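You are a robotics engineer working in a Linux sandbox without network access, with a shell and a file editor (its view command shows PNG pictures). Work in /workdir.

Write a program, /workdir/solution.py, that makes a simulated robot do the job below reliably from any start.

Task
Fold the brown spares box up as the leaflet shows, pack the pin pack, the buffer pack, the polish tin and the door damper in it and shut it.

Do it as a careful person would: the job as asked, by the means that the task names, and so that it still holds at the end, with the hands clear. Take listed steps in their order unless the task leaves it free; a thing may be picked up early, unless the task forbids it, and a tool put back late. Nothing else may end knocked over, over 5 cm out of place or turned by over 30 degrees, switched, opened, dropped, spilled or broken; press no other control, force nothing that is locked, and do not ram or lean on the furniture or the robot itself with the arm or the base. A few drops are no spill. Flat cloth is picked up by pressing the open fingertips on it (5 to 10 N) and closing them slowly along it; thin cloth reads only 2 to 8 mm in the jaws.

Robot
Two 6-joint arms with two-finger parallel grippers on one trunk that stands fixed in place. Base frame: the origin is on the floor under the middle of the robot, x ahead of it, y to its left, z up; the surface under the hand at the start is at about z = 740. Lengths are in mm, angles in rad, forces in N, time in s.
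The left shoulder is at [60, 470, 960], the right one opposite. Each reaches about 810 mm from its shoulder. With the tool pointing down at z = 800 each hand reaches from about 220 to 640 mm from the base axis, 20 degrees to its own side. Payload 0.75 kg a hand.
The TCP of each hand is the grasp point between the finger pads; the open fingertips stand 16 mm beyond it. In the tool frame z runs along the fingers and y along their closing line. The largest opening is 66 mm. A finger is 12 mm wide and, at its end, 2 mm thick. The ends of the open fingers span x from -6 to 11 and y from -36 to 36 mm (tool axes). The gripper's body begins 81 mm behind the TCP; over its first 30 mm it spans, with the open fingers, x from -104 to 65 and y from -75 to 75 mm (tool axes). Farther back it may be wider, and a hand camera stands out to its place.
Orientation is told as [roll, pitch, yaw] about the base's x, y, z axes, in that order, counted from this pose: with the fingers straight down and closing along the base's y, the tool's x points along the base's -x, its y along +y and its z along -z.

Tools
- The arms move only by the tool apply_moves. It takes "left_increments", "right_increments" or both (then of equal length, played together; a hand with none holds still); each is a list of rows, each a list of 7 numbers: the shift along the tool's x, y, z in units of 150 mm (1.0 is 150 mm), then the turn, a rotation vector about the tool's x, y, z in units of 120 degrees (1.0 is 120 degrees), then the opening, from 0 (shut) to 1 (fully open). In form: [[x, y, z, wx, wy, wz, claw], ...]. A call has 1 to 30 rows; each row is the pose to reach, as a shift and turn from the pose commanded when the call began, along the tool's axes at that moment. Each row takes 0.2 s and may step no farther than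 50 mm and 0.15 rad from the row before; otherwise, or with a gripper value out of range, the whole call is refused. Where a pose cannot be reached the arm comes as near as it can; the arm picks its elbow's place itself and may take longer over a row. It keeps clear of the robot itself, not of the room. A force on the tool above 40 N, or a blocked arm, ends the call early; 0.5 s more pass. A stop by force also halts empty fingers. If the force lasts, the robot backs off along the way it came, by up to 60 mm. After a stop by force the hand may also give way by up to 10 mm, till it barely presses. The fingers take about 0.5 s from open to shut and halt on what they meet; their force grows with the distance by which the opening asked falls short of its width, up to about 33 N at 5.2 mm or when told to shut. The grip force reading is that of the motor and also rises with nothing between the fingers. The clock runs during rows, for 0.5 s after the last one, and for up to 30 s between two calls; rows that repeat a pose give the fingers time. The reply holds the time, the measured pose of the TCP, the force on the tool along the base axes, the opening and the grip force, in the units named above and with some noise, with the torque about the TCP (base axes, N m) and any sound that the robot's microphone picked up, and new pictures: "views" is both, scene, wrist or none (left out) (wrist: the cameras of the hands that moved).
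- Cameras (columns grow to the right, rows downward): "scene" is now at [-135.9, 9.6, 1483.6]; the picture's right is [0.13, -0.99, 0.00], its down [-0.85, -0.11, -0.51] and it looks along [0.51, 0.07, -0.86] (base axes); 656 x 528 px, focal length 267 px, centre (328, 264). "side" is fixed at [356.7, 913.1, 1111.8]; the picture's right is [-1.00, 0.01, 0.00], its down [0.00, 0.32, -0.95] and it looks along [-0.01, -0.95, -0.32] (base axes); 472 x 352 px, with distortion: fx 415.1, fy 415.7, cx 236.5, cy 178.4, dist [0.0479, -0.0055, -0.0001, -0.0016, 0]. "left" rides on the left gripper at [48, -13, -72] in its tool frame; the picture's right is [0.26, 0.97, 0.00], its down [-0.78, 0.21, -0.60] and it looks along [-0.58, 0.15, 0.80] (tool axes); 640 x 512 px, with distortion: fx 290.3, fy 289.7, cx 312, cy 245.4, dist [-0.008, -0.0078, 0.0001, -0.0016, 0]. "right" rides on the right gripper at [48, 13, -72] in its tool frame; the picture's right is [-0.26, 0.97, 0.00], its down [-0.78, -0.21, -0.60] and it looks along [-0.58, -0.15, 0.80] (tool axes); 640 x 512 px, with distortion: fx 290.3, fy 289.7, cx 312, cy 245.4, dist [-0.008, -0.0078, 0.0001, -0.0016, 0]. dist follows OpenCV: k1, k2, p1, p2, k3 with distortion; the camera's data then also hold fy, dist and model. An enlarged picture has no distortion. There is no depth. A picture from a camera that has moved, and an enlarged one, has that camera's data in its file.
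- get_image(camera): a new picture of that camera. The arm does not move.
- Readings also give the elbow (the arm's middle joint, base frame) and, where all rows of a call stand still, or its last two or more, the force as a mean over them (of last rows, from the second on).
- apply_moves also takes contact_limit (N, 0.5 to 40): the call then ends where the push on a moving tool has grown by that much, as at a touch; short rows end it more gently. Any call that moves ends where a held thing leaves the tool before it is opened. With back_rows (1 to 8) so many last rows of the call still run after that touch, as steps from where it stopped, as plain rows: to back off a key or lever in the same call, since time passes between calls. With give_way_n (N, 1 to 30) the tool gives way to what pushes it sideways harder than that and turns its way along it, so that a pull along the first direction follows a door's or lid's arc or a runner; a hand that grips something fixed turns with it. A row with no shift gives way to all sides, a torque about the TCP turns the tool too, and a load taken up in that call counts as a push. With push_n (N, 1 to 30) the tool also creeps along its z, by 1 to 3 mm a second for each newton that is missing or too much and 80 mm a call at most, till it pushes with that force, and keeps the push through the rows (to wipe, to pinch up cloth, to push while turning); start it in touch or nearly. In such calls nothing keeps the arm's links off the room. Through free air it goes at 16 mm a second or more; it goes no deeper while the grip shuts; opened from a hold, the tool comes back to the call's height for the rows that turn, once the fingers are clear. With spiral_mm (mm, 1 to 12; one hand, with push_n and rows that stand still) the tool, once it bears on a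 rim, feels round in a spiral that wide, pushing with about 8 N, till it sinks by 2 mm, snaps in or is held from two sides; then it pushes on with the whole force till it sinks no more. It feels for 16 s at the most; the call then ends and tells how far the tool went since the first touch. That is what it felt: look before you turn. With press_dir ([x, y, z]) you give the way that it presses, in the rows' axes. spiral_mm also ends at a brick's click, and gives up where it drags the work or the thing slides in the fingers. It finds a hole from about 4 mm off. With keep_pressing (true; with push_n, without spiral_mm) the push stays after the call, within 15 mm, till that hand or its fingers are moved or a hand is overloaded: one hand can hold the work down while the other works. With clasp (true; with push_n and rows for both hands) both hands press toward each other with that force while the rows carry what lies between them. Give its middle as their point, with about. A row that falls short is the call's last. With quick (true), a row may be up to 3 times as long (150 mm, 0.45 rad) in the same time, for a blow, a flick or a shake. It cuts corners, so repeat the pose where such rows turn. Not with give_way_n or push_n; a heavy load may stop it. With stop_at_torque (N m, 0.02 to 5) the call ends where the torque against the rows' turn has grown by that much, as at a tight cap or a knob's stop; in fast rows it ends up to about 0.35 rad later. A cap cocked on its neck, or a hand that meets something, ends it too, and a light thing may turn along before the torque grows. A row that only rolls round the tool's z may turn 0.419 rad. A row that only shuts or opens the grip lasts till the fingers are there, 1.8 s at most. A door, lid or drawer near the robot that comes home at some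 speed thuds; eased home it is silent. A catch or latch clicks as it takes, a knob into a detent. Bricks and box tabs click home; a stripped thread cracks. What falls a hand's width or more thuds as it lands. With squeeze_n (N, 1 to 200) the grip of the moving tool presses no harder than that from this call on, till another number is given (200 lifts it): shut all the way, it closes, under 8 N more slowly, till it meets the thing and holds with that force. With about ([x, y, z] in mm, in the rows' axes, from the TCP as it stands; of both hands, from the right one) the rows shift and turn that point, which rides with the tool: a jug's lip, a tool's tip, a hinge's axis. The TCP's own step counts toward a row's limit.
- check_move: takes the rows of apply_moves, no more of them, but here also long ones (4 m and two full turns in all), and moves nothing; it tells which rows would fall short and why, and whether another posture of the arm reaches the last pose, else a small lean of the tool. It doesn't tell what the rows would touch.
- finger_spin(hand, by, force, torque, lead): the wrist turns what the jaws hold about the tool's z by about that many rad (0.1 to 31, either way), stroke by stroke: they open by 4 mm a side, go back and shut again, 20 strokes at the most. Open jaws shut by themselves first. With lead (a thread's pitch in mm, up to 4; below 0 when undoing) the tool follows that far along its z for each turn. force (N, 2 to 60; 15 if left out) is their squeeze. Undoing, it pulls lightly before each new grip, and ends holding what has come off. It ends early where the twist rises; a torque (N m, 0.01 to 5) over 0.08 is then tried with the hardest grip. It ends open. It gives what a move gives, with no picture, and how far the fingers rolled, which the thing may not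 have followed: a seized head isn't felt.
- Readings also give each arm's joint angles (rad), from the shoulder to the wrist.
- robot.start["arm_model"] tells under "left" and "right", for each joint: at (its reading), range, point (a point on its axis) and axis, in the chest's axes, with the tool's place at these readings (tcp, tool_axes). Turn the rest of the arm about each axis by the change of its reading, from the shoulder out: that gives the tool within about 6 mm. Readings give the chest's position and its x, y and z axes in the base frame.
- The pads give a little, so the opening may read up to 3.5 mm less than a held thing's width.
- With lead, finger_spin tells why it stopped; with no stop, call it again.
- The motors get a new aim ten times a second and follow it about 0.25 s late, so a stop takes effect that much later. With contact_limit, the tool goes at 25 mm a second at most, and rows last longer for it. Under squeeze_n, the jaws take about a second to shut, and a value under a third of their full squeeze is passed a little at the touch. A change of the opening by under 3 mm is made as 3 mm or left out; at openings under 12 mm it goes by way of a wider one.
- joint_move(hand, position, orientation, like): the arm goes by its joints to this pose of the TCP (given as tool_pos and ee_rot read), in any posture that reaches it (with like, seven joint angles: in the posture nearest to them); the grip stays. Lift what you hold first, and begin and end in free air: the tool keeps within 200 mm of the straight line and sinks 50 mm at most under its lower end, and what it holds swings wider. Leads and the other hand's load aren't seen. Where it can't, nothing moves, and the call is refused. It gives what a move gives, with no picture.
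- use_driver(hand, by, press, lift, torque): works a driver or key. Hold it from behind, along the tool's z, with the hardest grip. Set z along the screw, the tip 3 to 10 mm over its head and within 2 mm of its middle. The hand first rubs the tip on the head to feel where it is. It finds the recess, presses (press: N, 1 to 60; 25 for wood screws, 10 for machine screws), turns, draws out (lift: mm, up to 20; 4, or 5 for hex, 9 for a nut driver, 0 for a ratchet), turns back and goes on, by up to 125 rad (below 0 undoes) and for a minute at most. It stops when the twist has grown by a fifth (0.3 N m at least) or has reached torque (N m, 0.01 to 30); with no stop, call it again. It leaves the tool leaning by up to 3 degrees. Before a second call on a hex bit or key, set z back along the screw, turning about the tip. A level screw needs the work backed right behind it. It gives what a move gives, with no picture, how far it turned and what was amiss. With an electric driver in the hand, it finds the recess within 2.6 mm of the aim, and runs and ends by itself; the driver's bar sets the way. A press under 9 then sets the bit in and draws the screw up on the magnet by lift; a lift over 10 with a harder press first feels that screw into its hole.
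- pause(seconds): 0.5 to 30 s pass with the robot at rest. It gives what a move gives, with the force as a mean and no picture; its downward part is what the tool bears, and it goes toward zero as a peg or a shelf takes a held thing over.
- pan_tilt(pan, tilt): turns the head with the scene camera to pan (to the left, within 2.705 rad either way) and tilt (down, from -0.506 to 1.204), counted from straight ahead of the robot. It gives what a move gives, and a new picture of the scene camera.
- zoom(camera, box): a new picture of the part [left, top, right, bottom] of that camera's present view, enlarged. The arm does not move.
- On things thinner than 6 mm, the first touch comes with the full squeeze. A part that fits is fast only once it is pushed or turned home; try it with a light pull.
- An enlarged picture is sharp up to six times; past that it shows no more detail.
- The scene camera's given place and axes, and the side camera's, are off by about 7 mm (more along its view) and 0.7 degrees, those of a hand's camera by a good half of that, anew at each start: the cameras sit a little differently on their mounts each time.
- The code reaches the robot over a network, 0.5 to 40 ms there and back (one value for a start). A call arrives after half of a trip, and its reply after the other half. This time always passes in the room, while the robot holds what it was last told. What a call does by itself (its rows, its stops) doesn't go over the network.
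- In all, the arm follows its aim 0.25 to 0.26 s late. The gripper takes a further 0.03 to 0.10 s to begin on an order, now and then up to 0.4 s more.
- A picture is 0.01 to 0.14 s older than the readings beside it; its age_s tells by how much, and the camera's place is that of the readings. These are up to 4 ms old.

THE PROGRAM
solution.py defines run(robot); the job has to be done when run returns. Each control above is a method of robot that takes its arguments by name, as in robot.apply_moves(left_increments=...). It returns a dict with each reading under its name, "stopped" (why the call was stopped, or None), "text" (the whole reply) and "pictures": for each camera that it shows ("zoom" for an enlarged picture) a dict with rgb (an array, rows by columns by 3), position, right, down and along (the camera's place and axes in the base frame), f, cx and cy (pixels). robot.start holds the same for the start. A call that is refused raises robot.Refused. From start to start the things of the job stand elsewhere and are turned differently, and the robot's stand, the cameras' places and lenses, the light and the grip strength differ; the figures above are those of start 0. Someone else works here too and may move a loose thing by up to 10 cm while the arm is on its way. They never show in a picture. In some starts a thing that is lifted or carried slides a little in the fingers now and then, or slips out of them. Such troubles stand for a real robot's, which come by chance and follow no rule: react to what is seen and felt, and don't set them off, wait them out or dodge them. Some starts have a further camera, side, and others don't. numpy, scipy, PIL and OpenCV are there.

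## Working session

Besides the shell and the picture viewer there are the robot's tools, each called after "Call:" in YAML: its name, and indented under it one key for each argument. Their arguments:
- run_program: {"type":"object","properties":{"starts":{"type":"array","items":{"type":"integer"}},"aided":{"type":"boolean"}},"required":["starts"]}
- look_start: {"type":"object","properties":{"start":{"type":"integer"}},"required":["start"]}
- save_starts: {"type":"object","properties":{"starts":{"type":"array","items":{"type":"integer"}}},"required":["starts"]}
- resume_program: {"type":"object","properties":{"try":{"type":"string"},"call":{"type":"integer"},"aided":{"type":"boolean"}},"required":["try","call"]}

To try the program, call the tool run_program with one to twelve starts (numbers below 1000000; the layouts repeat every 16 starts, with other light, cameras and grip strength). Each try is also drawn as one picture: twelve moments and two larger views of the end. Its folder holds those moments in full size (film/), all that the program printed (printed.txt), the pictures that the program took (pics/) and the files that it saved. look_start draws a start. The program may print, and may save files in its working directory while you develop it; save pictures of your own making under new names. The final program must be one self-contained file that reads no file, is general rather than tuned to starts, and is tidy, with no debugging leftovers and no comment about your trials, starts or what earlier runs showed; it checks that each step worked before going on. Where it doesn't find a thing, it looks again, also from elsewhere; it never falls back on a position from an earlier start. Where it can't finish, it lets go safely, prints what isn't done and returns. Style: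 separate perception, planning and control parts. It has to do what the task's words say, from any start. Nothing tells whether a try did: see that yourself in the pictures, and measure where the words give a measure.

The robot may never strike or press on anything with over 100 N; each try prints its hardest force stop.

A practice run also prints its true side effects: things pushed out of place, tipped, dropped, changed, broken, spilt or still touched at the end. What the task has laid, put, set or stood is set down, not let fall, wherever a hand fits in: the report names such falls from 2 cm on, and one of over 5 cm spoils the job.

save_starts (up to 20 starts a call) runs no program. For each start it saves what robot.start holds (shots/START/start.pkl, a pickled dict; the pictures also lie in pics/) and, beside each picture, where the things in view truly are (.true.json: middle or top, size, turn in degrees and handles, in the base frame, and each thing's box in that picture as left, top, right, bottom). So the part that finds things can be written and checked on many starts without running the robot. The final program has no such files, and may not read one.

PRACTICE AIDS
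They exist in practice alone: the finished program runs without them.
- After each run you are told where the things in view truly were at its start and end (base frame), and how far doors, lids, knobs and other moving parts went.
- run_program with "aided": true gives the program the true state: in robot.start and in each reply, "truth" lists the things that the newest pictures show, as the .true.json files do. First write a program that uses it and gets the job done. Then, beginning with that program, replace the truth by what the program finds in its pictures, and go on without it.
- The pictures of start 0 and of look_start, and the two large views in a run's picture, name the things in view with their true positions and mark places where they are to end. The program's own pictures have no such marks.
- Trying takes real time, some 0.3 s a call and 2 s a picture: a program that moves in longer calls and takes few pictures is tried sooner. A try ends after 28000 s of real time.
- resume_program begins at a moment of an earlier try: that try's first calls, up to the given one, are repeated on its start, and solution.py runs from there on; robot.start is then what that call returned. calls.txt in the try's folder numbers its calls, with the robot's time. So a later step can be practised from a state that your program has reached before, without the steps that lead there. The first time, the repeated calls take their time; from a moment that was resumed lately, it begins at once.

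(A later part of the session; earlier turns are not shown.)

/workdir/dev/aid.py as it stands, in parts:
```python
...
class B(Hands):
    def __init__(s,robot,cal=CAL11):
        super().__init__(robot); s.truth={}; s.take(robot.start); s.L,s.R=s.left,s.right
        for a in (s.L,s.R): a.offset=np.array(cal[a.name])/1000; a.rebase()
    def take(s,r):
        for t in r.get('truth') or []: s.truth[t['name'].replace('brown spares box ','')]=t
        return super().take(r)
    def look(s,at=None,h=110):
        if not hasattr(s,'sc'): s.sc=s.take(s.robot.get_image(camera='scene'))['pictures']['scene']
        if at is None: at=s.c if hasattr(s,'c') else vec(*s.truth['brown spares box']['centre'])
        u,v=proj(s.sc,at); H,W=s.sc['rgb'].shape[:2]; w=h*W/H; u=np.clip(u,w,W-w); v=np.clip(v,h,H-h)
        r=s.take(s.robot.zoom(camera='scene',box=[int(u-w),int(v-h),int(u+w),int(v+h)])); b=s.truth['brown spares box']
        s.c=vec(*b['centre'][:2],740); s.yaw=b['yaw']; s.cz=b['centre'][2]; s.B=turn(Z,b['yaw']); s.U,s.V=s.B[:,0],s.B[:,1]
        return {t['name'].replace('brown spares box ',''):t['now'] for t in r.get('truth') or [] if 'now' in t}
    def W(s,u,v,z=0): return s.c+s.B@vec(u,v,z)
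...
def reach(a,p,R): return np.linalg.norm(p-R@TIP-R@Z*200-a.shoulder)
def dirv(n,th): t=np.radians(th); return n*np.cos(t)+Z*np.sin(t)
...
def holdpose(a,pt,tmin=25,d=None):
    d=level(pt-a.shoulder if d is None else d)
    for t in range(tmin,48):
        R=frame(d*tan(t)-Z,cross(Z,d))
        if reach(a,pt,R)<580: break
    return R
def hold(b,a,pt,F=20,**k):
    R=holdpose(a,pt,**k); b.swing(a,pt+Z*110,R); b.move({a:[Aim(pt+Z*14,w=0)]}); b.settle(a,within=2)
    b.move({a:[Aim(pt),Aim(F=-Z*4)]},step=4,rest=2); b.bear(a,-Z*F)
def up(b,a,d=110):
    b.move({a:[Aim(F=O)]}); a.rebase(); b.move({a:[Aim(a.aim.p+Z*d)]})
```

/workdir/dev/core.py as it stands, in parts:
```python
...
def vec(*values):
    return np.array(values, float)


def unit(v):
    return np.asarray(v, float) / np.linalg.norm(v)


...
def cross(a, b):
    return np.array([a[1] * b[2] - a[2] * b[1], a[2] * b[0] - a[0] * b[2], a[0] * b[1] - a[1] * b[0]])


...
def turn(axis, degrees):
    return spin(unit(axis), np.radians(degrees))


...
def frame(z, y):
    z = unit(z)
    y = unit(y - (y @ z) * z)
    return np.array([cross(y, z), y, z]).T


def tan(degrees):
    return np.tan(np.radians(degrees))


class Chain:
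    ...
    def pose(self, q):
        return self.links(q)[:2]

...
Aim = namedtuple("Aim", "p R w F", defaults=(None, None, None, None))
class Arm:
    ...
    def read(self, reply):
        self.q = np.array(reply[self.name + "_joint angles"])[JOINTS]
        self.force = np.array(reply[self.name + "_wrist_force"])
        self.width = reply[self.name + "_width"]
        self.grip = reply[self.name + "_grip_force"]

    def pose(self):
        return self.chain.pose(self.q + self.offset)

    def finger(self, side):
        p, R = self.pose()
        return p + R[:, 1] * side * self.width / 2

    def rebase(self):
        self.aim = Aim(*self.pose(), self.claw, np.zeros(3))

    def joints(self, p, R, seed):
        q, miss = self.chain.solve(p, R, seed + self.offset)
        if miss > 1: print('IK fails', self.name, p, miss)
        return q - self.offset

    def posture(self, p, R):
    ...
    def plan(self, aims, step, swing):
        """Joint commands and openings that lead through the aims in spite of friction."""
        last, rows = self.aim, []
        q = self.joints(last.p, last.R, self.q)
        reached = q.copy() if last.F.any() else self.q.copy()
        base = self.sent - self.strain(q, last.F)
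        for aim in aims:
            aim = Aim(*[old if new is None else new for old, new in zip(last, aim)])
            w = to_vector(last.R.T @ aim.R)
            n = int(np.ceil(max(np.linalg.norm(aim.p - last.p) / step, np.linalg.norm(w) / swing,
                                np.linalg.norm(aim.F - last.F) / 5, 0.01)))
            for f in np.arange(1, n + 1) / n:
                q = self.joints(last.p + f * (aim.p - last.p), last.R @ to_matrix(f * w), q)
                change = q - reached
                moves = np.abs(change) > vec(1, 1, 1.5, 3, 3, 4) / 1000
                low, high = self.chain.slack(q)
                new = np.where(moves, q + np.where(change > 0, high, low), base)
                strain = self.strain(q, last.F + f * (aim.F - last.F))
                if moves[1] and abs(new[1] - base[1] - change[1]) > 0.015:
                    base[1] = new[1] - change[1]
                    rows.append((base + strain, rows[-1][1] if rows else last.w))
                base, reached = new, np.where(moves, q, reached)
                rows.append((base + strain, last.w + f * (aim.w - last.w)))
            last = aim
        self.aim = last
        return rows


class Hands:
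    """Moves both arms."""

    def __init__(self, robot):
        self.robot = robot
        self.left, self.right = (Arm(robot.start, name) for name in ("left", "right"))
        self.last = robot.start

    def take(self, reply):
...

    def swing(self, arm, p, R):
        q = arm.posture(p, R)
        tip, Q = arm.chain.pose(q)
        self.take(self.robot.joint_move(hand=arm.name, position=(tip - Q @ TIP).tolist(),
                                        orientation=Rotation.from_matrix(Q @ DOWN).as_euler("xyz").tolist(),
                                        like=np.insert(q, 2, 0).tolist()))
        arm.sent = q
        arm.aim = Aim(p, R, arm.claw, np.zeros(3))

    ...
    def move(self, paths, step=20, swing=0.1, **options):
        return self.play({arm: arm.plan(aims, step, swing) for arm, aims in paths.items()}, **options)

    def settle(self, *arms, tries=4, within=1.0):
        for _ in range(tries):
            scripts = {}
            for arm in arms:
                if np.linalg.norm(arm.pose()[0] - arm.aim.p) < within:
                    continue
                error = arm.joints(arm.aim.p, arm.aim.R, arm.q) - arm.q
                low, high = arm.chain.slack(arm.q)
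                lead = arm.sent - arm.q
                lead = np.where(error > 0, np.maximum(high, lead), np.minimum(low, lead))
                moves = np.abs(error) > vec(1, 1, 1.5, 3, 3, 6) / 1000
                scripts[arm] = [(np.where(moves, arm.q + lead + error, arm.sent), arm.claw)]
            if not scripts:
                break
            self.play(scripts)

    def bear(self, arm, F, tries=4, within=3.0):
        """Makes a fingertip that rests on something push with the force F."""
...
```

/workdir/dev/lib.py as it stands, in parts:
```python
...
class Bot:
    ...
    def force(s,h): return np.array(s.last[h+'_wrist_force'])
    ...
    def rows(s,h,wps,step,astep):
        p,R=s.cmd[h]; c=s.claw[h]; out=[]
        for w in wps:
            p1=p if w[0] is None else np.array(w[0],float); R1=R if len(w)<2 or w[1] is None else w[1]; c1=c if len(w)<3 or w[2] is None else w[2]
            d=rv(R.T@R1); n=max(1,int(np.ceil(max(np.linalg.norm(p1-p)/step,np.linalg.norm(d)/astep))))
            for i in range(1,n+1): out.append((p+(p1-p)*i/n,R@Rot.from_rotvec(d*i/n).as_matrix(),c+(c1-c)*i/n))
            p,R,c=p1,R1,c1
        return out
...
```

```bash
cd /workdir
cat >> dev/aid.py <<'E'
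def crease(b,a,h,name,Hh,n,L,ysign,P=16,lean=6,lat=0,T=6,top=170,dbg=True,strokes=1):
    t=cross(Z,n); y=n*np.sign(n@ysign); so=np.sign(y@n); t=t*np.sign(t@(Hh-a.shoulder))
    ori=lambda lat: frame(-Z-n*tan(lean)+t*tan(lat),y)
    while reach(a,Hh+n*(L-25),ori(lat))>582: lat+=1
    R=ori(lat)
    at=lambda d,z,w=66: Hh+n*d+Z*z-R[:,1]*so*w/2
    def ang(tag):
        if not dbg: return
        g=b.look(Hh,30).get(name); p=a.finger(so)-Hh
        print(tag,g,'dzt',vec(p@n,p[2],p@t),'F',vec(a.force@n,a.force[2],a.force@t),'h',h.force,b.c[:2],b.cz,b.yaw); return g
    F0=h.aim.F
    def arc(r,th,w=66,f=0):
        x=np.radians(th); return Aim(at(r*np.cos(x),r*np.sin(x),w),w=w,F=dirv(n,th+90)*f)
    b.swing(a,at(L+5,110),R); b.move({a:[Aim(at(L+5,12),w=66)]})
    for k in range(strokes+1):
        b.settle(a)
        b.move({a:[Aim(at(L+5,-1.5)),Aim(F=-Z*3)]},step=4,rest=2); b.bear(a,-Z*5,tries=2); z0=a.aim.p[2]-at(0,0)[2]
        b.move({a:[Aim(at(L,z0)),Aim(F=-Z*4-n*P)],h:[Aim(F=F0+n*P*.3),Aim(F=F0+n*P*.6)]},step=3,rest=2); ang('in')
        L1=(a.finger(so)-Hh)@n
        if k<strokes:
            b.move({a:[Aim(at(L1-L+L*np.cos(np.radians(th)),z0+L*np.sin(np.radians(th))),F=-n*P+Z*fz) for th,fz in ((0,1),(8,2),(16,1),(24,0),(32,-1))]},step=3); ang('first')
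            b.move({a:[Aim(F=O)],h:[Aim(F=F0)]}); a.rebase()
            b.move({a:[Aim(a.aim.p+Z*8),Aim(at(L+9,L*.7)),Aim(at(L+5,12))]},step=10); ang('off')
    b.move({a:[Aim(at(L1-L+L*d,z0+L*z),F=-n*P*f) for d,z,f in ((1,0,1),(.95,.25,.9),(.82,.48,.8),(.6,.6,.6),(.3,.66,.5))]},step=3); ang('60')
    r=L*.72; f=T/.72
    b.move({a:[arc(r,90,f=f),arc(r,115,f=f)],h:[Aim(F=F0)]},step=5); ang('115')
    b.move({a:[arc(r,135,30,f),arc(r,155,10,f),arc(r,top-3,10,f)]},step=5,rest=2); ang('flat')
    b.take(b.robot.pause(seconds=6))
    b.move({a:[arc(r,150,10,2),arc(r,130,30),arc(r,100,50),arc(r,70,50)]},step=6); ang('back')
    b.move({a:[Aim(Hh+Z*(L-12),w=50)]},step=6); b.settle(a); b.move({a:[Aim(w=4)]},rest=3); b.move({a:[Aim(w=30)]},rest=1)
    up(b,a); ang('end')
E
cat > solution.py <<'E'
import sys; sys.path.insert(0,'/workdir/dev')
from aid import *
def run(robot):
    b=B(robot); b.look()
    b.swing(b.R,vec(400,-300,900),frame(-Z,X))
    hold(b,b.L,b.W(40,-15,1.3),F=18)
    crease(b,b.R,b.L,'left side',b.W(-96.5,0),-b.U,51,X)
    up(b,b.L)
E
```

```text
(no output)
```

Call:
resume_program:
  try: "019_start11"
  call: 33
  aided: true

```text
start 11: the program ran to its end; ended at 94 s after 48 calls; force stops 0; side effects: none; picture: runs/025_start11/film.png
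truly, at the start (base frame, mm): brown spares box middle [359.0, 10.0, 741.0], turned 178.0 degrees; pin pack middle [294.0, 256.0, 750.0], turned 78.0 degrees; brown spares box inside top [359.0, 9.0, 743.0], turned 178.0 degrees; buffer pack middle [474.0, 258.0, 749.0], turned 151.0 degrees; polish tin middle [575.0, 207.0, 749.0], turned -77.0 degrees; door damper middle [378.0, 284.0, 748.0], turned -62.0 degrees; brown spares box back wall middle [356.0, -97.0, 741.0], turned to -0.0 degrees (shut 90.0, open 0.0); brown spares box right side middle [237.0, 14.0, 741.0], turned to 0.0 degrees (shut 90.0, open 0.0); brown spares box front wall middle [362.0, 118.0, 741.0], turned to -0.0 degrees (shut 90.0, open 0.0); brown spares box left side middle [481.0, 7.0, 741.0], turned to 0.0 degrees (shut 90.0, open 0.0); brown spares box right back ear middle [234.0, -93.0, 741.0], turned to 0.0 degrees (shut 90.0, open 0.0); brown spares box wall top middle [363.0, 146.0, 741.0], turned to -0.0 degrees (shut 90.0, open 0.0); brown spares box left back ear middle [478.0, -100.0, 741.0], turned to 0.0 degrees (shut 90.0, open 0.0); brown spares box right front ear middle [240.0, 121.0, 741.0], turned to -0.0 degrees (shut 90.0, open 0.0); brown spares box left front ear middle [484.0, 114.0, 741.0], turned to -0.0 degrees (shut 90.0, open 0.0); brown spares box inner wall middle [363.0, 175.0, 741.0], turned to -0.0 degrees (shut 90.0, open 0.0)
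truly, at the end (base frame, mm): brown spares box middle [336.0, -68.0, 742.0], turned 176.0 degrees; pin pack middle [294.0, 256.0, 750.0], turned 78.0 degrees; brown spares box inside top [336.0, -70.0, 743.0], turned 176.0 degrees; buffer pack middle [474.0, 258.0, 749.0], turned 151.0 degrees; polish tin middle [575.0, 207.0, 749.0], turned -77.0 degrees; door damper middle [378.0, 284.0, 748.0], turned -62.0 degrees; brown spares box left side middle [436.0, -75.0, 767.0], turned to 81.3 degrees (shut 90.0, open 0.0); brown spares box right side middle [214.0, -61.0, 742.0], turned to 0.0 degrees (shut 90.0, open 0.0); brown spares box front wall middle [343.0, 39.0, 742.0], turned to 0.0 degrees (shut 90.0, open 0.0); brown spares box left front ear middle [447.0, 32.0, 766.0], turned to -8.6 degrees (shut 90.0, open 0.0); brown spares box wall top middle [344.0, 68.0, 742.0], turned to -0.0 degrees (shut 90.0, open 0.0); brown spares box right front ear middle [221.0, 47.0, 742.0], turned to 0.0 degrees (shut 90.0, open 0.0); brown spares box left back ear middle [434.0, -181.0, 766.0], turned to -8.6 degrees (shut 90.0, open 0.0); brown spares box back wall middle [329.0, -175.0, 742.0], turned to -0.0 degrees (shut 90.0, open 0.0); brown spares box inner wall middle [346.0, 96.0, 742.0], turned to -0.0 degrees (shut 90.0, open 0.0); brown spares box right back ear middle [207.0, -167.0, 742.0], turned to 0.0 degrees (shut 90.0, open 0.0)
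truly, parts that move: brown spares box back wall turns from 90 (shut) to 0 (open) degrees: -0 at the start, -0 to -0 on the way, -0 at the end; brown spares box right side turns from 90 (shut) to 0 (open) degrees: 0 at the start, 0 to 0 on the way, 0 at the end; brown spares box front wall turns from 90 (shut) to 0 (open) degrees: -0 at the start, -0 to 0.1 on the way, 0 at the end; brown spares box left side turns from 90 (shut) to 0 (open) degrees: 0 at the start, 0 to 144.5 on the way, 81.3 at the end; brown spares box right back ear turns from 90 (shut) to 0 (open) degrees: 0 at the start, 0 to 0 on the way, 0 at the end; brown spares box wall top turns from 90 (shut) to 0 (open) degrees: -0 at the start, -0 to -0 on the way, -0 at the end; brown spares box left back ear turns from 90 (shut) to 0 (open) degrees: 0 at the start, -22.7 to 0 on the way, -8.6 at the end; brown spares box right front ear turns from 90 (shut) to 0 (open) degrees: -0 at the start, -0 to -0 on the way, 0 at the end
in 0.0 dzt [53.8 -1.2  1.1] F [21.4 -1.7  1. ] h [-12.    3.1  21.2] [344. -63.] 741.0 179.0
first 30.0 dzt [45.1 23.3 -0.3] F [18.6  0.5  2.4] h [-10.    3.4  19.3] [342. -63.] 741.0 178.0
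off 10.2 dzt [54.9  9.3  0.5] F [ 0.   1.8 -0.8] h [-0.3  2.5 24.2] [342. -64.] 741.0 178.0
in 10.2 dzt [50.8 -1.8  0.2] F [19.1  3.7  3.3] h [-10.7   4.   22.5] [342. -64.] 741.0 178.0
60 80.2 dzt [ 8.8 30.9  4.3] F [ 8.6 -1.2  5.6] h [-8.3  1.1 19.2] [342. -64.] 741.0 178.0
115 99.7 dzt [-8.8 32.2 -5.4] F [16.5 -0.7  2. ] h [-3.8  4.5 23.9] [335. -68.] 741.0 176.0
flat 142.2 dzt [-32.1  20.9  -2.7] F [ -6.1  33.8 -12.8] h [-1.5  1.1 21.5] [334. -68.] 741.0 176.0
back 84.8 dzt [10.4 32.3 -1.9] F [-4.4  0.4 -5.1] h [-3.   3.  23.4] [335. -68.] 741.0 176.0
end 81.3 dzt [ 12.4 145.2   1.5] F [ 0.5 -1.8  0.3] h [-3.8  3.3 23.5] [335. -68.] 741.0 176.0
```

```bash
cd /workdir
python3 - <<'E'
s=open('dev/aid.py').read()
i=s.index("    b.move({a:[Aim(at(L1-L+L*d,z0+L*z)")
s=s[:i]+'''    b.move({a:[Aim(at(L1-L+L*d,z0+L*z),F=-n*P*f) for d,z,f in ((1,0,1),(.95,.25,.9),(.83,.5,.8),(.62,.68,.6),(.35,.8,.45))]},step=3); ang('60')
    r=L-8; f=T*L/r
    b.move({a:[arc(r,90,f=f),arc(r,112,50,f=f)],h:[Aim(F=F0+n*f*.6)]},step=5); ang('112')
    b.move({a:[arc(r,th,40,f) for th in (125,140,155,170) if th<top]+[arc(r,top,40,f)],h:[Aim(F=F0+n*f*.3)]},step=5,rest=2); ang('flat')
    b.take(b.robot.pause(seconds=6))
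    b.move({a:[arc(r,th,40) for th in (150,125,100,80,60) if th<top],h:[Aim(F=F0)]},step=6); ang('back')
    up(b,a); ang('end')
def shift(b,c1,yaw1,spots,F=9):
    c1=vec(*c1[:2],740); dy=(yaw1-b.yaw+180)%360-180; paths={}; c0=b.c; B0=b.B
    at=lambda uv,f: c0+(c1-c0)*f+turn(Z,dy*f)@B0@vec(*uv,1.3)
    for a,uv in spots.items():
        far=max((at(uv,0),at(uv,1)),key=lambda p:np.linalg.norm(p-a.shoulder)); R=holdpose(a,far,tmin=5)
        b.swing(a,at(uv,0)+Z*110,R)
    b.move({a:[Aim(at(uv,0)+Z*14,w=0)] for a,uv in spots.items()}); b.settle(*spots,within=2)
    b.move({a:[Aim(at(uv,0)),Aim(F=-Z*3)] for a,uv in spots.items()},step=4,rest=2)
    for a in spots: b.bear(a,-Z*F)
    n=int(max(np.linalg.norm(at(uv,1)-at(uv,0)) for uv in spots.values())/8)+1
    for a,uv in spots.items():
        e=a.aim.p-at(uv,0)
        paths[a]=[Aim(at(uv,i/n)+e,F=F*(.55*unit(at(uv,i/n+.01)-at(uv,i/n))-Z)) for i in range(n+1)]
    b.move(paths,step=10,rest=2); print('drag',[(a.pose()[0]-a.aim.p,a.force) for a in spots])
    b.move({a:[Aim(F=O)] for a in spots})
    for a in spots: a.rebase()
    b.move({a:[Aim(a.aim.p+Z*110)] for a in spots}); b.look(); print('shifted',b.c,b.yaw)
'''
open('dev/aid.py','w').write(s)
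E
cat > solution.py <<'E'
import sys; sys.path.insert(0,'/workdir/dev')
from aid import *
def run(robot):
    b=B(robot); b.look()
    b.swing(b.R,vec(400,-300,900),frame(-Z,X))
    hold(b,b.L,b.W(40,-15,1.3),F=18)
    crease(b,b.R,b.L,'left side',b.W(-96.5,0),-b.U,51,X,T=7,top=138)
    up(b,b.L); b.look()
    shift(b,(405,-70),180,{b.L:(0,-150),b.R:(0,170)})
    hold(b,b.L,b.W(-35,-20,1.3),F=18,d=-Y)
    crease(b,b.R,b.L,'right side',b.W(96.5,0),b.U,51,X,T=7,top=138)
    up(b,b.L); b.look()
E
```

```text
(no output)
```

Call:
resume_program:
  try: "019_start11"
  call: 33
  aided: true

```text
start 11: the program crashed; ended at 89 s after 48 calls; force stops 0; side effects: none; picture: runs/026_start11/film.png
truly, at the start (base frame, mm): brown spares box middle [359.0, 10.0, 741.0], turned 178.0 degrees; pin pack middle [294.0, 256.0, 750.0], turned 78.0 degrees; brown spares box inside top [359.0, 9.0, 743.0], turned 178.0 degrees; buffer pack middle [474.0, 258.0, 749.0], turned 151.0 degrees; polish tin middle [575.0, 207.0, 749.0], turned -77.0 degrees; door damper middle [378.0, 284.0, 748.0], turned -62.0 degrees; brown spares box back wall middle [356.0, -97.0, 741.0], turned to -0.0 degrees (shut 90.0, open 0.0); brown spares box right side middle [237.0, 14.0, 741.0], turned to 0.0 degrees (shut 90.0, open 0.0); brown spares box front wall middle [362.0, 118.0, 741.0], turned to -0.0 degrees (shut 90.0, open 0.0); brown spares box left side middle [481.0, 7.0, 741.0], turned to 0.0 degrees (shut 90.0, open 0.0); brown spares box right back ear middle [234.0, -93.0, 741.0], turned to 0.0 degrees (shut 90.0, open 0.0); brown spares box wall top middle [363.0, 146.0, 741.0], turned to -0.0 degrees (shut 90.0, open 0.0); brown spares box left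 back ear middle [478.0, -100.0, 741.0], turned to 0.0 degrees (shut 90.0, open 0.0); brown spares box right front ear middle [240.0, 121.0, 741.0], turned to -0.0 degrees (shut 90.0, open 0.0); brown spares box left front ear middle [484.0, 114.0, 741.0], turned to -0.0 degrees (shut 90.0, open 0.0); brown spares box inner wall middle [363.0, 175.0, 741.0], turned to -0.0 degrees (shut 90.0, open 0.0)
truly, at the end (base frame, mm): brown spares box middle [341.0, -63.0, 742.0], turned 179.0 degrees; pin pack middle [294.0, 256.0, 750.0], turned 78.0 degrees; brown spares box inside top [340.0, -64.0, 743.0], turned 179.0 degrees; buffer pack middle [474.0, 258.0, 749.0], turned 151.0 degrees; polish tin middle [575.0, 207.0, 749.0], turned -77.0 degrees; door damper middle [378.0, 284.0, 748.0], turned -62.0 degrees; brown spares box left side middle [446.0, -65.0, 766.0], turned to 69.6 degrees (shut 90.0, open 0.0); brown spares box right side middle [218.0, -60.0, 742.0], turned to 0.0 degrees (shut 90.0, open 0.0); brown spares box front wall middle [343.0, 45.0, 742.0], turned to 0.0 degrees (shut 90.0, open 0.0); brown spares box right front ear middle [221.0, 48.0, 742.0], turned to 0.0 degrees (shut 90.0, open 0.0); brown spares box wall top middle [344.0, 74.0, 742.0], turned to -0.0 degrees (shut 90.0, open 0.0); brown spares box left front ear middle [449.0, 42.0, 765.0], turned to 0.0 degrees (shut 90.0, open 0.0); brown spares box left back ear middle [443.0, -172.0, 765.0], turned to 0.0 degrees (shut 90.0, open 0.0); brown spares box back wall middle [338.0, -170.0, 741.0], turned to -0.0 degrees (shut 90.0, open 0.0); brown spares box inner wall middle [345.0, 102.0, 742.0], turned to -0.0 degrees (shut 90.0, open 0.0); brown spares box right back ear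 middle [216.0, -166.0, 742.0], turned to 0.0 degrees (shut 90.0, open 0.0)
truly, parts that move: brown spares box back wall turns from 90 (shut) to 0 (open) degrees: -0 at the start, -0 to -0 on the way, -0 at the end; brown spares box right side turns from 90 (shut) to 0 (open) degrees: 0 at the start, 0 to 0 on the way, 0 at the end; brown spares box front wall turns from 90 (shut) to 0 (open) degrees: -0 at the start, -0 to -0 on the way, 0 at the end; brown spares box left side turns from 90 (shut) to 0 (open) degrees: 0 at the start, 0 to 118.6 on the way, 69.6 at the end; brown spares box right back ear turns from 90 (shut) to 0 (open) degrees: 0 at the start, 0 to 0 on the way, 0 at the end; brown spares box wall top turns from 90 (shut) to 0 (open) degrees: -0 at the start, -0 to -0 on the way, -0 at the end; brown spares box left back ear turns from 90 (shut) to 0 (open) degrees: 0 at the start, 0 to 0 on the way, 0 at the end; brown spares box right front ear turns from 90 (shut) to 0 (open) degrees: -0 at the start, -0 to -0 on the way, 0 at the end
in 1.5 dzt [51.  -0.7 -0.7] F [12.3 -1.5 -4.1] h [-10.7   2.5  22.2] [342. -62.] 741.0 179.0
first 34.3 dzt [42.9 26.2 -1.1] F [18.2  0.6  2.8] h [-11.3   0.3  20.3] [342. -62.] 741.0 179.0
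off 12.3 dzt [55.1 10.4  0.9] F [1.3 2.5 0.3] h [-0.9  1.4 23.1] [342. -62.] 741.0 179.0
in 14.5 dzt [48.7  0.   1. ] F [12.9  2.  -2.6] h [-9.5  0.3 21.8] [342. -62.] 741.0 179.0
60 81.2 dzt [ 8.3 33.5  3.3] F [ 9.6 -2.5  6.7] h [-9.6 -0.8 19.1] [342. -62.] 741.0 179.0
112 111.8 dzt [-13.6  38.8  -2.1] F [17.7  0.1  6.9] h [-7.4  0.4 17.4] [341. -62.] 741.0 179.0
flat 118.2 dzt [-18.4  38.7  -3.8] F [19.6  7.6  4.3] h [-5.5  2.9 18.4] [341. -62.] 741.0 179.0
back 69.6 dzt [22.5 35.6 -1.4] F [-5.1  0.2 -4.8] h [-0.2 -0.6 18.7] [340. -62.] 741.0 179.0
end 69.6 dzt [ 20.2 150.3   2.7] F [ 0.5 -3.   0.7] h [-0.4  0.8 19.9] [340. -62.] 741.0 179.0
Traceback (most recent call last):
  File "solution.py", line 9, in run
    shift(b,(405,-70),180,{b.L:(0,-150),b.R:(0,170)})
    ~~~~~^^^^^^^^^^^^^^^^^^^^^^^^^^^^^^^^^^^^^^^^^^^^
  File "/workdir/dev/aid.py", line 73, in shift
    b.swing(a,at(uv,0)+Z*110,R)
    ~~~~~~~^^^^^^^^^^^^^^^^^^^^
  File "/workdir/dev/core.py", line 216, in swing
    self.take(self.robot.joint_move(hand=arm.name, position=(tip - Q @ TIP).tolist(),
              ~~~~~~~~~~~~~~~~~~~~~^^^^^^^^^^^^^^^^^^^^^^^^^^^^^^^^^^^^^^^^^^^^^^^^^^
Refused: it found no way there; nothing moved
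```

```bash
cd /workdir
python3 - <<'E'
s=open('dev/core.py').read()
i=s.index("    def swing(self, arm, p, R):")
s=s[:i]+s[i:].replace("def swing(","def jump(",1)
s=s.replace('''class Hands:''','''    def route(self, p, R, w=None):
        """Aims along a straight line, with the wrist turning the way its joints allow."""
        first, last = self.joints(self.aim.p, self.aim.R, self.q), self.posture(p, R)
        n = int(np.abs(last - first).max() / 0.25) + 1
        aims = [Aim(self.aim.p + f * (p - self.aim.p), self.chain.pose(first + f * (last - first) + self.offset)[1])
                for f in np.arange(1, n) / n]
        return aims + [Aim(p, R, w)]


class Hands:''').replace("        return rows\n\n\n    def route","        return rows\n\n    def route")
s=s.replace('''    def settle(''','''    def travel(self, arm, p, R, w=None):
        self.move({arm: arm.route(p, R, w)}, step=40, swing=0.135)

    def settle(''')
open('dev/core.py','w').write(s)
s=open('dev/aid.py').read()
s=s.replace("b.swing(","b.travel(")
s=s.replace("a.offset=np.array(cal[a.name])/1000; a.rebase()","a.offset=np.array(cal[a.name])/1000; a.rebase()\n    def sync(s):\n        for a in (s.L,s.R): s.jump(a,*a.pose())")
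s=s.replace('''    b.move({a:[arc(r,th,40,f) for th in (125,140,155,170) if th<top]+[arc(r,top,40,f)],h:[Aim(F=F0+n*f*.3)]},step=5,rest=2); ang('flat')
''','''    def now(): p=a.finger(so)-Hh; return np.degrees(np.arctan2(p[2],p@n))%360+1
    for i in range(8):
        th=now()
        if th>top-3 or np.linalg.norm(a.force)>27: break
        th2=min(top,th+14)
        if i and th<last+8: f=min(f+4,22)
        last=th
        b.move({a:[arc(r,th2,40,f)],h:[Aim(F=F0+n*min(12,f*.7*np.sin(np.radians(th))))]},step=5,rest=2); ang('push %.0f'%f)
''')
open('dev/aid.py','w').write(s)
s=open('solution.py').read()
s=s.replace("b.look()\n    b.swing(","b.sync(); b.look()\n    b.travel(").replace("top=138","top=140")
open('solution.py','w').write(s)
E
```

```text
(no output)
```

Call:
resume_program:
  try: "019_start11"
  call: 33
  aided: true

```text
start 11: the program ran to its end; ended at 182 s after 112 calls; force stops 0; side effects: none; picture: runs/027_start11/film.png
truly, at the start (base frame, mm): brown spares box middle [359.0, 10.0, 741.0], turned 178.0 degrees; pin pack middle [294.0, 256.0, 750.0], turned 78.0 degrees; brown spares box inside top [359.0, 9.0, 743.0], turned 178.0 degrees; buffer pack middle [474.0, 258.0, 749.0], turned 151.0 degrees; polish tin middle [575.0, 207.0, 749.0], turned -77.0 degrees; door damper middle [378.0, 284.0, 748.0], turned -62.0 degrees; brown spares box back wall middle [356.0, -97.0, 741.0], turned to -0.0 degrees (shut 90.0, open 0.0); brown spares box right side middle [237.0, 14.0, 741.0], turned to 0.0 degrees (shut 90.0, open 0.0); brown spares box front wall middle [362.0, 118.0, 741.0], turned to -0.0 degrees (shut 90.0, open 0.0); brown spares box left side middle [481.0, 7.0, 741.0], turned to 0.0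 degrees (shut 90.0, open 0.0); brown spares box right back ear middle [234.0, -93.0, 741.0], turned to 0.0 degrees (shut 90.0, open 0.0); brown spares box wall top middle [363.0, 146.0, 741.0], turned to -0.0 degrees (shut 90.0, open 0.0); brown spares box left back ear middle [478.0, -100.0, 741.0], turned to 0.0 degrees (shut 90.0, open 0.0); brown spares box right front ear middle [240.0, 121.0, 741.0], turned to -0.0 degrees (shut 90.0, open 0.0); brown spares box left front ear middle [484.0, 114.0, 741.0], turned to -0.0 degrees (shut 90.0, open 0.0); brown spares box inner wall middle [363.0, 175.0, 741.0], turned to -0.0 degrees (shut 90.0, open 0.0)
truly, at the end (base frame, mm): brown spares box middle [406.0, -74.0, 742.0], turned 180.0 degrees; pin pack middle [294.0, 256.0, 750.0], turned 78.0 degrees; brown spares box inside top [406.0, -76.0, 743.0], turned 180.0 degrees; buffer pack middle [474.0, 258.0, 749.0], turned 151.0 degrees; polish tin middle [575.0, 207.0, 749.0], turned -77.0 degrees; door damper middle [378.0, 284.0, 748.0], turned -62.0 degrees; brown spares box left side middle [507.0, -75.0, 767.0], turned to 80.3 degrees (shut 90.0, open 0.0); brown spares box right side middle [306.0, -73.0, 767.0], turned to 82.7 degrees (shut 90.0, open 0.0); brown spares box left front ear middle [508.0, 33.0, 767.0], turned to -1.2 degrees (shut 90.0, open 0.0); brown spares box front wall middle [407.0, 33.0, 742.0], turned to 0.0 degrees (shut 90.0, open 0.0); brown spares box right front ear middle [306.0, 34.0, 767.0], turned to -0.9 degrees (shut 90.0, open 0.0); brown spares box wall top middle [407.0, 62.0, 742.0], turned to -0.1 degrees (shut 90.0, open 0.0); brown spares box right back ear middle [305.0, -180.0, 767.0], turned to -0.9 degrees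 (shut 90.0, open 0.0); brown spares box left back ear middle [506.0, -181.0, 767.0], turned to -1.2 degrees (shut 90.0, open 0.0); brown spares box back wall middle [405.0, -181.0, 742.0], turned to 0.0 degrees (shut 90.0, open 0.0); brown spares box inner wall middle [407.0, 91.0, 742.0], turned to 0.1 degrees (shut 90.0, open 0.0)
truly, parts that move: brown spares box back wall turns from 90 (shut) to 0 (open) degrees: -0 at the start, -0 to -0 on the way, 0 at the end; brown spares box right side turns from 90 (shut) to 0 (open) degrees: 0 at the start, 0 to 141.1 on the way, 82.7 at the end; brown spares box front wall turns from 90 (shut) to 0 (open) degrees: -0 at the start, -0 to -0 on the way, 0 at the end; brown spares box left side turns from 90 (shut) to 0 (open) degrees: 0 at the start, 0 to 135.3 on the way, 80.3 at the end; brown spares box right back ear turns from 90 (shut) to 0 (open) degrees: 0 at the start, -13.5 to 0 on the way, -0.9 at the end; brown spares box wall top turns from 90 (shut) to 0 (open) degrees: -0 at the start, -0.1 to -0 on the way, -0.1 at the end; brown spares box left back ear turns from 90 (shut) to 0 (open) degrees: 0 at the start, -1.8 to 0 on the way, -1.2 at the end; brown spares box right front ear turns from 90 (shut) to 0 (open) degrees: -0 at the start, -13.5 to -0 on the way, -0.9 at the end
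in 0.0 dzt [52.5 -2.  -0.9] F [19.4 -1.7  1.2] h [-9.6 -2.4 19.8] [343. -62.] 741.0 179.0
first 34.6 dzt [43.8 26.5 -1.3] F [16.6  1.4  1.3] h [-7.9 -3.4 18.5] [342. -62.] 741.0 179.0
off 12.1 dzt [55.4  9.9 -0.9] F [1.9 0.9 0.1] h [ 0.3 -0.9 16.1] [342. -62.] 741.0 179.0
in 12.5 dzt [48.8 -1.7 -0.2] F [22.7 -0.6  4.9] h [-7.6 -1.7 20.2] [342. -62.] 741.0 179.0
60 80.8 dzt [ 9.6 35.1  2.3] F [ 8.4 -1.8  5.2] h [-6.8 -2.9 17.6] [342. -62.] 741.0 179.0
112 110.3 dzt [-12.4  38.   -2.2] F [18.   0.1  7. ] h [-6.4  0.9 16.6] [341. -62.] 741.0 178.0
push 8 120.2 dzt [-18.9  34.7  -3.5] F [15.4  9.   1.1] h [-4.7  0.1 17.7] [341. -62.] 741.0 178.0
push 8 120.4 dzt [-18.8  34.6  -5.2] F [19.7  5.9  5.5] h [-4.  -2.2 17.8] [341. -62.] 741.0 178.0
push 12 122.1 dzt [-20.   34.3  -5.1] F [19.5  5.8  1.2] h [-7.4 -3.2 19.2] [341. -62.] 741.0 178.0
push 16 127.7 dzt [-23.4  31.9  -6.7] F [24.   8.3  4.3] h [-11.2   0.5  16.7] [341. -62.] 741.0 178.0
push 20 133.2 dzt [-25.9  29.2  -7.3] F [24.6 11.5  2.1] h [-13.4   0.6  18.6] [341. -62.] 741.0 178.0
back 80.6 dzt [20.9 34.8 -1.3] F [-5.8  1.4 -4.9] h [ 6.1 -2.5 16.4] [340. -62.] 741.0 178.0
end 80.6 dzt [ 22.6 143.6  -3. ] F [ 0.2 -2.5  0.4] h [ 5.7 -1.3 16.7] [340. -62.] 741.0 178.0
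drag [(array([-3.6, -0.2, -0.6]), array([-10.4,   4.5,  16.2])), (array([ 0. , -1.9, -1. ]), array([-6.8, -2.3, 11.6]))]
shifted [401. -71. 740.] 179.0
in 0.2 dzt [48.5 -1.2  0.5] F [13.3 -2.7  0.8] h [ 6.3  2.9 18.7] [404. -73.] 741.0 180.0
first 38.3 dzt [36.6 30.9  1.5] F [12.5  2.8 -2.1] h [10.7  0.6 20.3] [405. -73.] 741.0 180.0
off 14.8 dzt [55.4 12.8  1. ] F [ 0.9  1.6 -3.4] h [ 0.4  0.6 24.3] [405. -73.] 741.0 180.0
in 14.7 dzt [43.  -1.9 -3.5] F [11.9  4.7 -1. ] h [ 8.   2.3 19.7] [405. -73.] 741.0 180.0
60 80.9 dzt [ 4.7 39.4 -2.6] F [ 6.1 -1.1 -5. ] h [ 7.8  2.9 19.5] [405. -73.] 741.0 180.0
112 114.4 dzt [-20.6  39.2  -2.7] F [ 6.1  1.3 -3.6] h [ 0.8  5.6 20.3] [405. -73.] 741.0 180.0
push 8 132.1 dzt [-30.2  30.9   0.1] F [11.   8.4 -4.8] h [ 6.6 -0.9 20.5] [405. -73.] 741.0 180.0
push 8 138.6 dzt [-31.6  25.6   1.6] F [ 8.5  8.6 -3. ] h [-1.8  6.  22.2] [405. -73.] 741.0 180.0
back 82.7 dzt [22.9 36.9  0.1] F [-2.7 -2.6  4.9] h [-5.2  5.4 20.7] [406. -74.] 741.0 180.0
end 82.7 dzt [ 21.8 144.4  -0.2] F [-0.8 -3.6 -0.3] h [-5.8  5.  21.4] [406. -74.] 741.0 180.0
```

```bash
cd /workdir; tail -3 runs/027_start11/calls.txt; python3 -c "
from PIL import Image
im=Image.open('runs/027_start11/film.png'); print(im.size); im.crop((0,400,1280,1000)).save('/tmp/m.png')"
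```

```text
143 180.1 s apply_moves
144 182.1 s apply_moves
145 182.1 s zoom
(1280, 1000)
```

View /tmp/m.png

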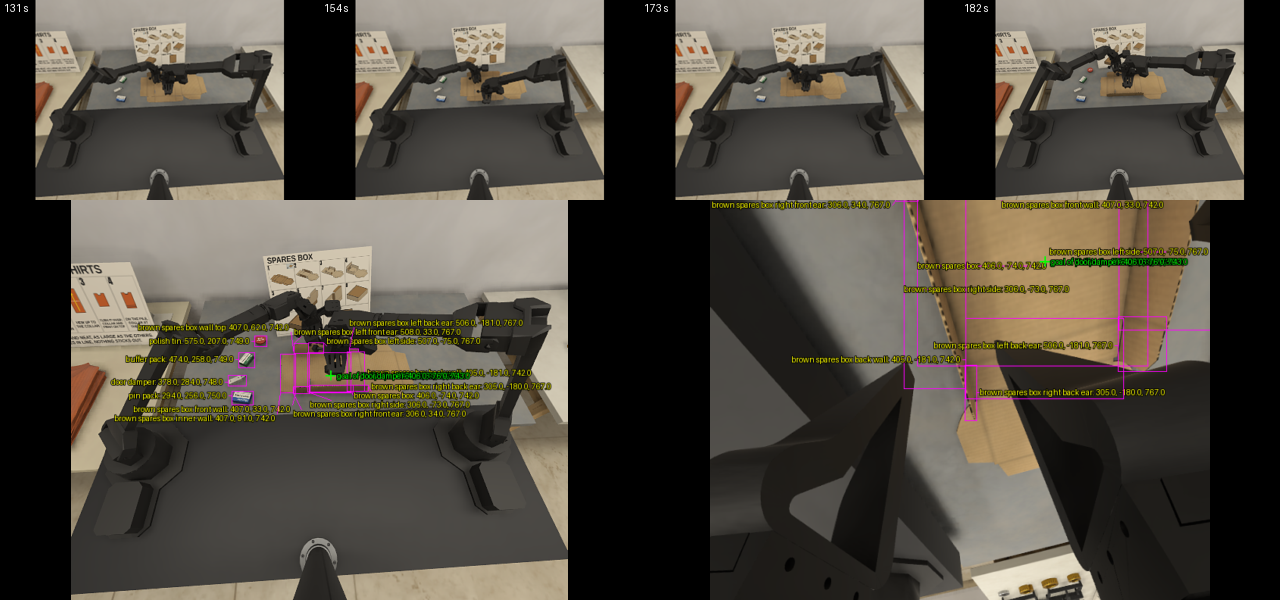

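```bash
cd /workdir
cat >> dev/aid.py <<'E'
def ear(b,a,su,sv,name,lat=None,zt=33,wend=7):
    # su: which side (+1 near), sv: +1 back, -1 front
    D=-b.U*su; E=-b.V*sv; H=b.W(96.5*su,78.2*sv); y=D*np.sign(D@X); si=np.sign(y@D)
    ori=lambda lat: frame(-Z+E*tan(lat),y)
    lat=0
    while reach(a,H+D*15+E*24+Z*zt,ori(lat))>580: lat+=1
    R=ori(lat)
    at=lambda d,e,w,z=zt,F=O: Aim(H+D*(d-w/2)+E*e+Z*z,R,w,F)
    def ang(tag):
        g=b.look(H,30); p=a.finger(si)-H; side=name.split()[0]+' side'
        print(tag,g.get(name),g.get(side),'dez',vec(p@D,p@E,p[2]),a.force,a.width,a.grip,b.c[:2],b.yaw)
    s=at(-24,-38,4,110); b.travel(a,s.p,R,4); b.move({a:[at(-24,-38,4)]}); b.settle(a,within=2)
    b.move({a:[at(8,-40,30),at(27,-27,52),at(33,-5,56)]},step=6); ang('lat %d'%lat)
    b.move({a:[at(31,22,46)]},step=6); ang('in')
    b.move({a:[at(20,24,23),at(wend-2,24,wend)]},step=3,rest=3); ang('pinch')
    b.take(b.robot.pause(seconds=6))
    b.move({a:[at(20,22,24),at(36,10,50),at(40,-20,56),at(30,-45,50)]},step=6); ang('back')
    b.move({a:[at(30,-45,50,120)]})
E
cat > solution.py <<'E'
import sys; sys.path.insert(0,'/workdir/dev')
from aid import *
def run(robot):
    b=B(robot); b.sync(); b.look()
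    b.travel(b.R,vec(380,-300,900),frame(-Z,X))
    hold(b,b.L,b.W(0,-55,1.3),F=14,d=-Y)
    ear(b,b.R,1,1,'right back ear'); ear(b,b.R,-1,1,'left back ear')
    up(b,b.L); b.travel(b.L,vec(380,200,900),frame(-Z,X))
    hold(b,b.R,b.W(0,40,1.3),F=14,d=Y)
    ear(b,b.L,1,-1,'right front ear'); ear(b,b.L,-1,-1,'left front ear')
    b.travel(b.L,vec(380,200,900),frame(-Z,X))
    up(b,b.R); b.travel(b.R,vec(380,-300,900),frame(-Z,X)); print(b.look(h=45))
E
```

```text
(no output)
```

Call:
resume_program:
  try: "027_start11"
  call: 145
  aided: true

```text
start 11: the program ran to its end; ended at 318 s after 80 calls; force stops 0; side effects: none; picture: runs/028_start11/film.png
truly, at the start (base frame, mm): brown spares box middle [359.0, 10.0, 741.0], turned 178.0 degrees; pin pack middle [294.0, 256.0, 750.0], turned 78.0 degrees; brown spares box inside top [359.0, 9.0, 743.0], turned 178.0 degrees; buffer pack middle [474.0, 258.0, 749.0], turned 151.0 degrees; polish tin middle [575.0, 207.0, 749.0], turned -77.0 degrees; door damper middle [378.0, 284.0, 748.0], turned -62.0 degrees; brown spares box back wall middle [356.0, -97.0, 741.0], turned to -0.0 degrees (shut 90.0, open 0.0); brown spares box right side middle [237.0, 14.0, 741.0], turned to 0.0 degrees (shut 90.0, open 0.0); brown spares box front wall middle [362.0, 118.0, 741.0], turned to -0.0 degrees (shut 90.0, open 0.0); brown spares box left side middle [481.0, 7.0, 741.0], turned to 0.0 degrees (shut 90.0, open 0.0); brown spares box right back ear middle [234.0, -93.0, 741.0], turned to 0.0 degrees (shut 90.0, open 0.0); brown spares box wall top middle [363.0, 146.0, 741.0], turned to -0.0 degrees (shut 90.0, open 0.0); brown spares box left back ear middle [478.0, -100.0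, 741.0], turned to 0.0 degrees (shut 90.0, open 0.0); brown spares box right front ear middle [240.0, 121.0, 741.0], turned to -0.0 degrees (shut 90.0, open 0.0); brown spares box left front ear middle [484.0, 114.0, 741.0], turned to -0.0 degrees (shut 90.0, open 0.0); brown spares box inner wall middle [363.0, 175.0, 741.0], turned to -0.0 degrees (shut 90.0, open 0.0)
truly, at the end (base frame, mm): brown spares box middle [411.0, -73.0, 742.0], turned -180.0 degrees; pin pack middle [294.0, 256.0, 750.0], turned 78.0 degrees; brown spares box inside top [411.0, -75.0, 743.0], turned -180.0 degrees; buffer pack middle [474.0, 258.0, 749.0], turned 151.0 degrees; polish tin middle [575.0, 207.0, 749.0], turned -77.0 degrees; door damper middle [378.0, 284.0, 748.0], turned -62.0 degrees; brown spares box lid middle [412.0, -283.0, 741.0], turned to 0.0 degrees (shut 90.0, open 0.0); brown spares box right lid wing middle [301.0, -286.0, 742.0], turned to 0.1 degrees (shut 90.0, open 0.0); brown spares box lid flap middle [413.0, -380.0, 742.0], turned to 0.0 degrees (shut 90.0, open 0.0); brown spares box right back ear middle [311.0, -181.0, 767.0], turned to -1.3 degrees (shut 90.0, open 0.0); brown spares box inner wall middle [411.0, 91.0, 742.0], turned to 1.3 degrees (shut 90.0, open 0.0); brown spares box back wall middle [412.0, -181.0, 741.0], turned to -0.0 degrees (shut 90.0, open 0.0); brown spares box wall top middle [411.0, 63.0, 742.0], turned to 0.1 degrees (shut 90.0, open 0.0); brown spares box left lid wing middle [524.0, -285.0, 742.0], turned to 0.1 degrees (shut 90.0, open 0.0); brown spares box right front ear middle [311.0, 34.0, 767.0], turned to -1.3 degrees (shut 90.0, open 0.0); brown spares box left back ear middle [513.0, -180.0, 767.0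], turned to -0.9 degrees (shut 90.0, open 0.0)
truly, parts that move: brown spares box back wall turns from 90 (shut) to 0 (open) degrees: -0 at the start, -0 to 1.2 on the way, -0 at the end; brown spares box right side turns from 90 (shut) to 0 (open) degrees: 0 at the start, 0 to 141.1 on the way, 82.6 at the end; brown spares box front wall turns from 90 (shut) to 0 (open) degrees: -0 at the start, -4.9 to 1 on the way, 0 at the end; brown spares box left side turns from 90 (shut) to 0 (open) degrees: 0 at the start, 0 to 135.3 on the way, 80.6 at the end; brown spares box right back ear turns from 90 (shut) to 0 (open) degrees: 0 at the start, -13.5 to 0.1 on the way, -1.3 at the end; brown spares box wall top turns from 90 (shut) to 0 (open) degrees: -0 at the start, -0.1 to 2.2 on the way, 0.1 at the end; brown spares box left back ear turns from 90 (shut) to 0 (open) degrees: 0 at the start, -1.8 to 0.2 on the way, -0.9 at the end; brown spares box right front ear turns from 90 (shut) to 0 (open) degrees: -0 at the start, -13.5 to -0 on the way, -1.3 at the end
lat 0 -0.0 133.8 dez [30.7 -6.  32.8] [-4.2 -4.3  2.1] 55.4 0.1 [410. -75.] -180.0
in -0.0 132.2 dez [28.7 22.2 32.3] [-3.8 -3.9  1.3] 44.9 0.0 [410. -75.] -180.0
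pinch -0.0 104.4 dez [ 6.3 25.  33.4] [ 2.4  3.  -3. ] 6.4 0.0 [410. -75.] -180.0
back 0.1 82.7 dez [ 30.8 -44.5  32.7] [ 3.1  3.2 -2.5] 49.1 0.0 [411. -75.] -179.0
lat 0 0.2 131.6 dez [28.4 -7.8 34.1] [-3.3 -4.9  1.4] 54.6 0.1 [410. -75.] -179.0
in 0.1 130.9 dez [27.2 21.5 33.4] [ 2.  -0.4  2.9] 44.9 0.1 [410. -75.] -179.0
pinch 0.1 103.8 dez [ 2.9 22.  32.2] [-6.3 -3.6  1.8] 6.8 0.2 [410. -75.] -179.0
back 0.2 80.6 dez [ 29.  -44.   32.8] [ 6.6  3.2 -3. ] 49.7 0.0 [409. -75.] -180.0
lat 0 -0.0 134.3 dez [27.9 -4.4 32.1] [-5.4  6.6  3. ] 55.9 0.1 [411. -75.] 180.0
in -1.4 133.7 dez [26.4 22.8 31.4] [-4.5  7.2  3.3] 44.9 0.0 [411. -75.] 180.0
pinch -1.3 105.6 dez [ 6.  24.9 33.9] [ 3.4 -5.9 -2.5] 7.7 0.0 [411. -75.] 180.0
back -1.3 82.7 dez [ 31.6 -42.9  33.4] [ 3.2 -6.  -2. ] 49.3 0.2 [412. -75.] 180.0
lat 30 13.7 113.7 dez [ 14.6 -20.6  33.8] [-0.5 10.6  3.3] 54.6 0.0 [412. -75.] 180.0
in -0.2 134.3 dez [23.6 15.6 33.8] [-4.1  7.1  3. ] 47.3 0.0 [412. -75.] 180.0
pinch 1.1 111.5 dez [ 4.2 23.5 31.9] [-5.8  5.5  2.7] 7.7 0.0 [412. -75.] 180.0
back 0.1 132.7 dez [ 26.6 -44.6  37.3] [ 8.  -4.6  0.1] 51.5 0.0 [411. -74.] -180.0
{'lid': 0.0, 'right lid wing': 0.1, 'lid flap': 0.0, 'right back ear': -1.3, 'inner wall': 1.3, 'back wall': -0.0, 'wall top': 0.1, 'left lid wing': 0.1, 'right front ear': -1.3, 'left back ear': -0.9}
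```

```bash
cd /workdir
cat >> dev/aid.py <<'E'
def ears(b,su):
    D=-b.U*su; side=('right' if su>0 else 'left')
    def kit(a,sv):
        E=-b.V*sv; H=b.W(96.5*su,78.2*sv); y=D*np.sign(D@X)*sv; lat=22
        ori=lambda lat: frame(-Z+E*tan(lat),y)
        while reach(a,H+D*15+E*24+Z*30,ori(lat))>580: lat+=1
        R=ori(lat); print('lat',lat)
        return (lambda d,e,w,z=30,F=O: Aim(H+D*(d-w/2)+E*e+Z*z,R,w,F)),H,E,np.sign(y@D)
    def ang(tag,a,k):
        g=b.look(k[1],30); p=a.finger(k[3])-k[1]
        print(tag,g.get(side+' front ear'),g.get(side+' back ear'),g.get(side+' side'),'dez',vec(p@D,p@k[2],p[2]),a.force,a.width,a.grip,b.c[:2],b.yaw)
    def sweep(a,k,d):
        at=k[0]; s=at(-20,-34,4,110); b.travel(a,s.p,s.R,4); b.move({a:[at(-20,-34,4)]}); b.settle(a,within=2)
        b.move({a:[at(10,-36,30),at(27,-22,50),at(33,0,54)]},step=6); ang('swept',a,k)
        b.move({a:[at(31,28,44)]},step=6); ang('in',a,k)
        b.move({a:[at(20,30,23),at(d,30,d+2 if d>3 else 0)]},step=3,rest=3); ang('pinch',a,k)
    def leave(a,k):
        at=k[0]; b.move({a:[at(20,28,26),at(36,14,50),at(40,-15,56),at(30,-42,50),at(30,-42,50,120)]},step=8); ang('left',a,k)
    kl,kr=kit(b.L,-1),kit(b.R,1)
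    s=kl[0](-20,-34,4,110); b.travel(b.L,s.p,s.R,4)
    s=kr[0](15,30,40,110); b.travel(b.R,s.p,s.R,40); b.move({b.R:[kr[0](15,30,40,25)]}); b.settle(b.R); b.move({b.R:[kr[0](0,30,0,25)]},rest=3); ang('grip',b.R,kr)
    sweep(b.L,kl,2)
    b.move({b.R:[kr[0](12,30,24,25),kr[0](12,20,24,110)]})
    sweep(b.R,kr,17); b.take(b.robot.pause(seconds=6)); leave(b.R,kr); leave(b.L,kl)
E
cat > solution.py <<'E'
import sys; sys.path.insert(0,'/workdir/dev')
from aid import *
def run(robot):
    b=B(robot); b.sync(); b.look()
    b.travel(b.R,vec(380,-300,900),frame(-Z,X))
    ears(b,1); b.look(); ears(b,-1)
    b.travel(b.L,vec(380,200,900),frame(-Z,-X))
    b.travel(b.R,vec(380,-300,900),frame(-Z,X)); print(b.look(h=45))
E
```

```text
(no output)
```

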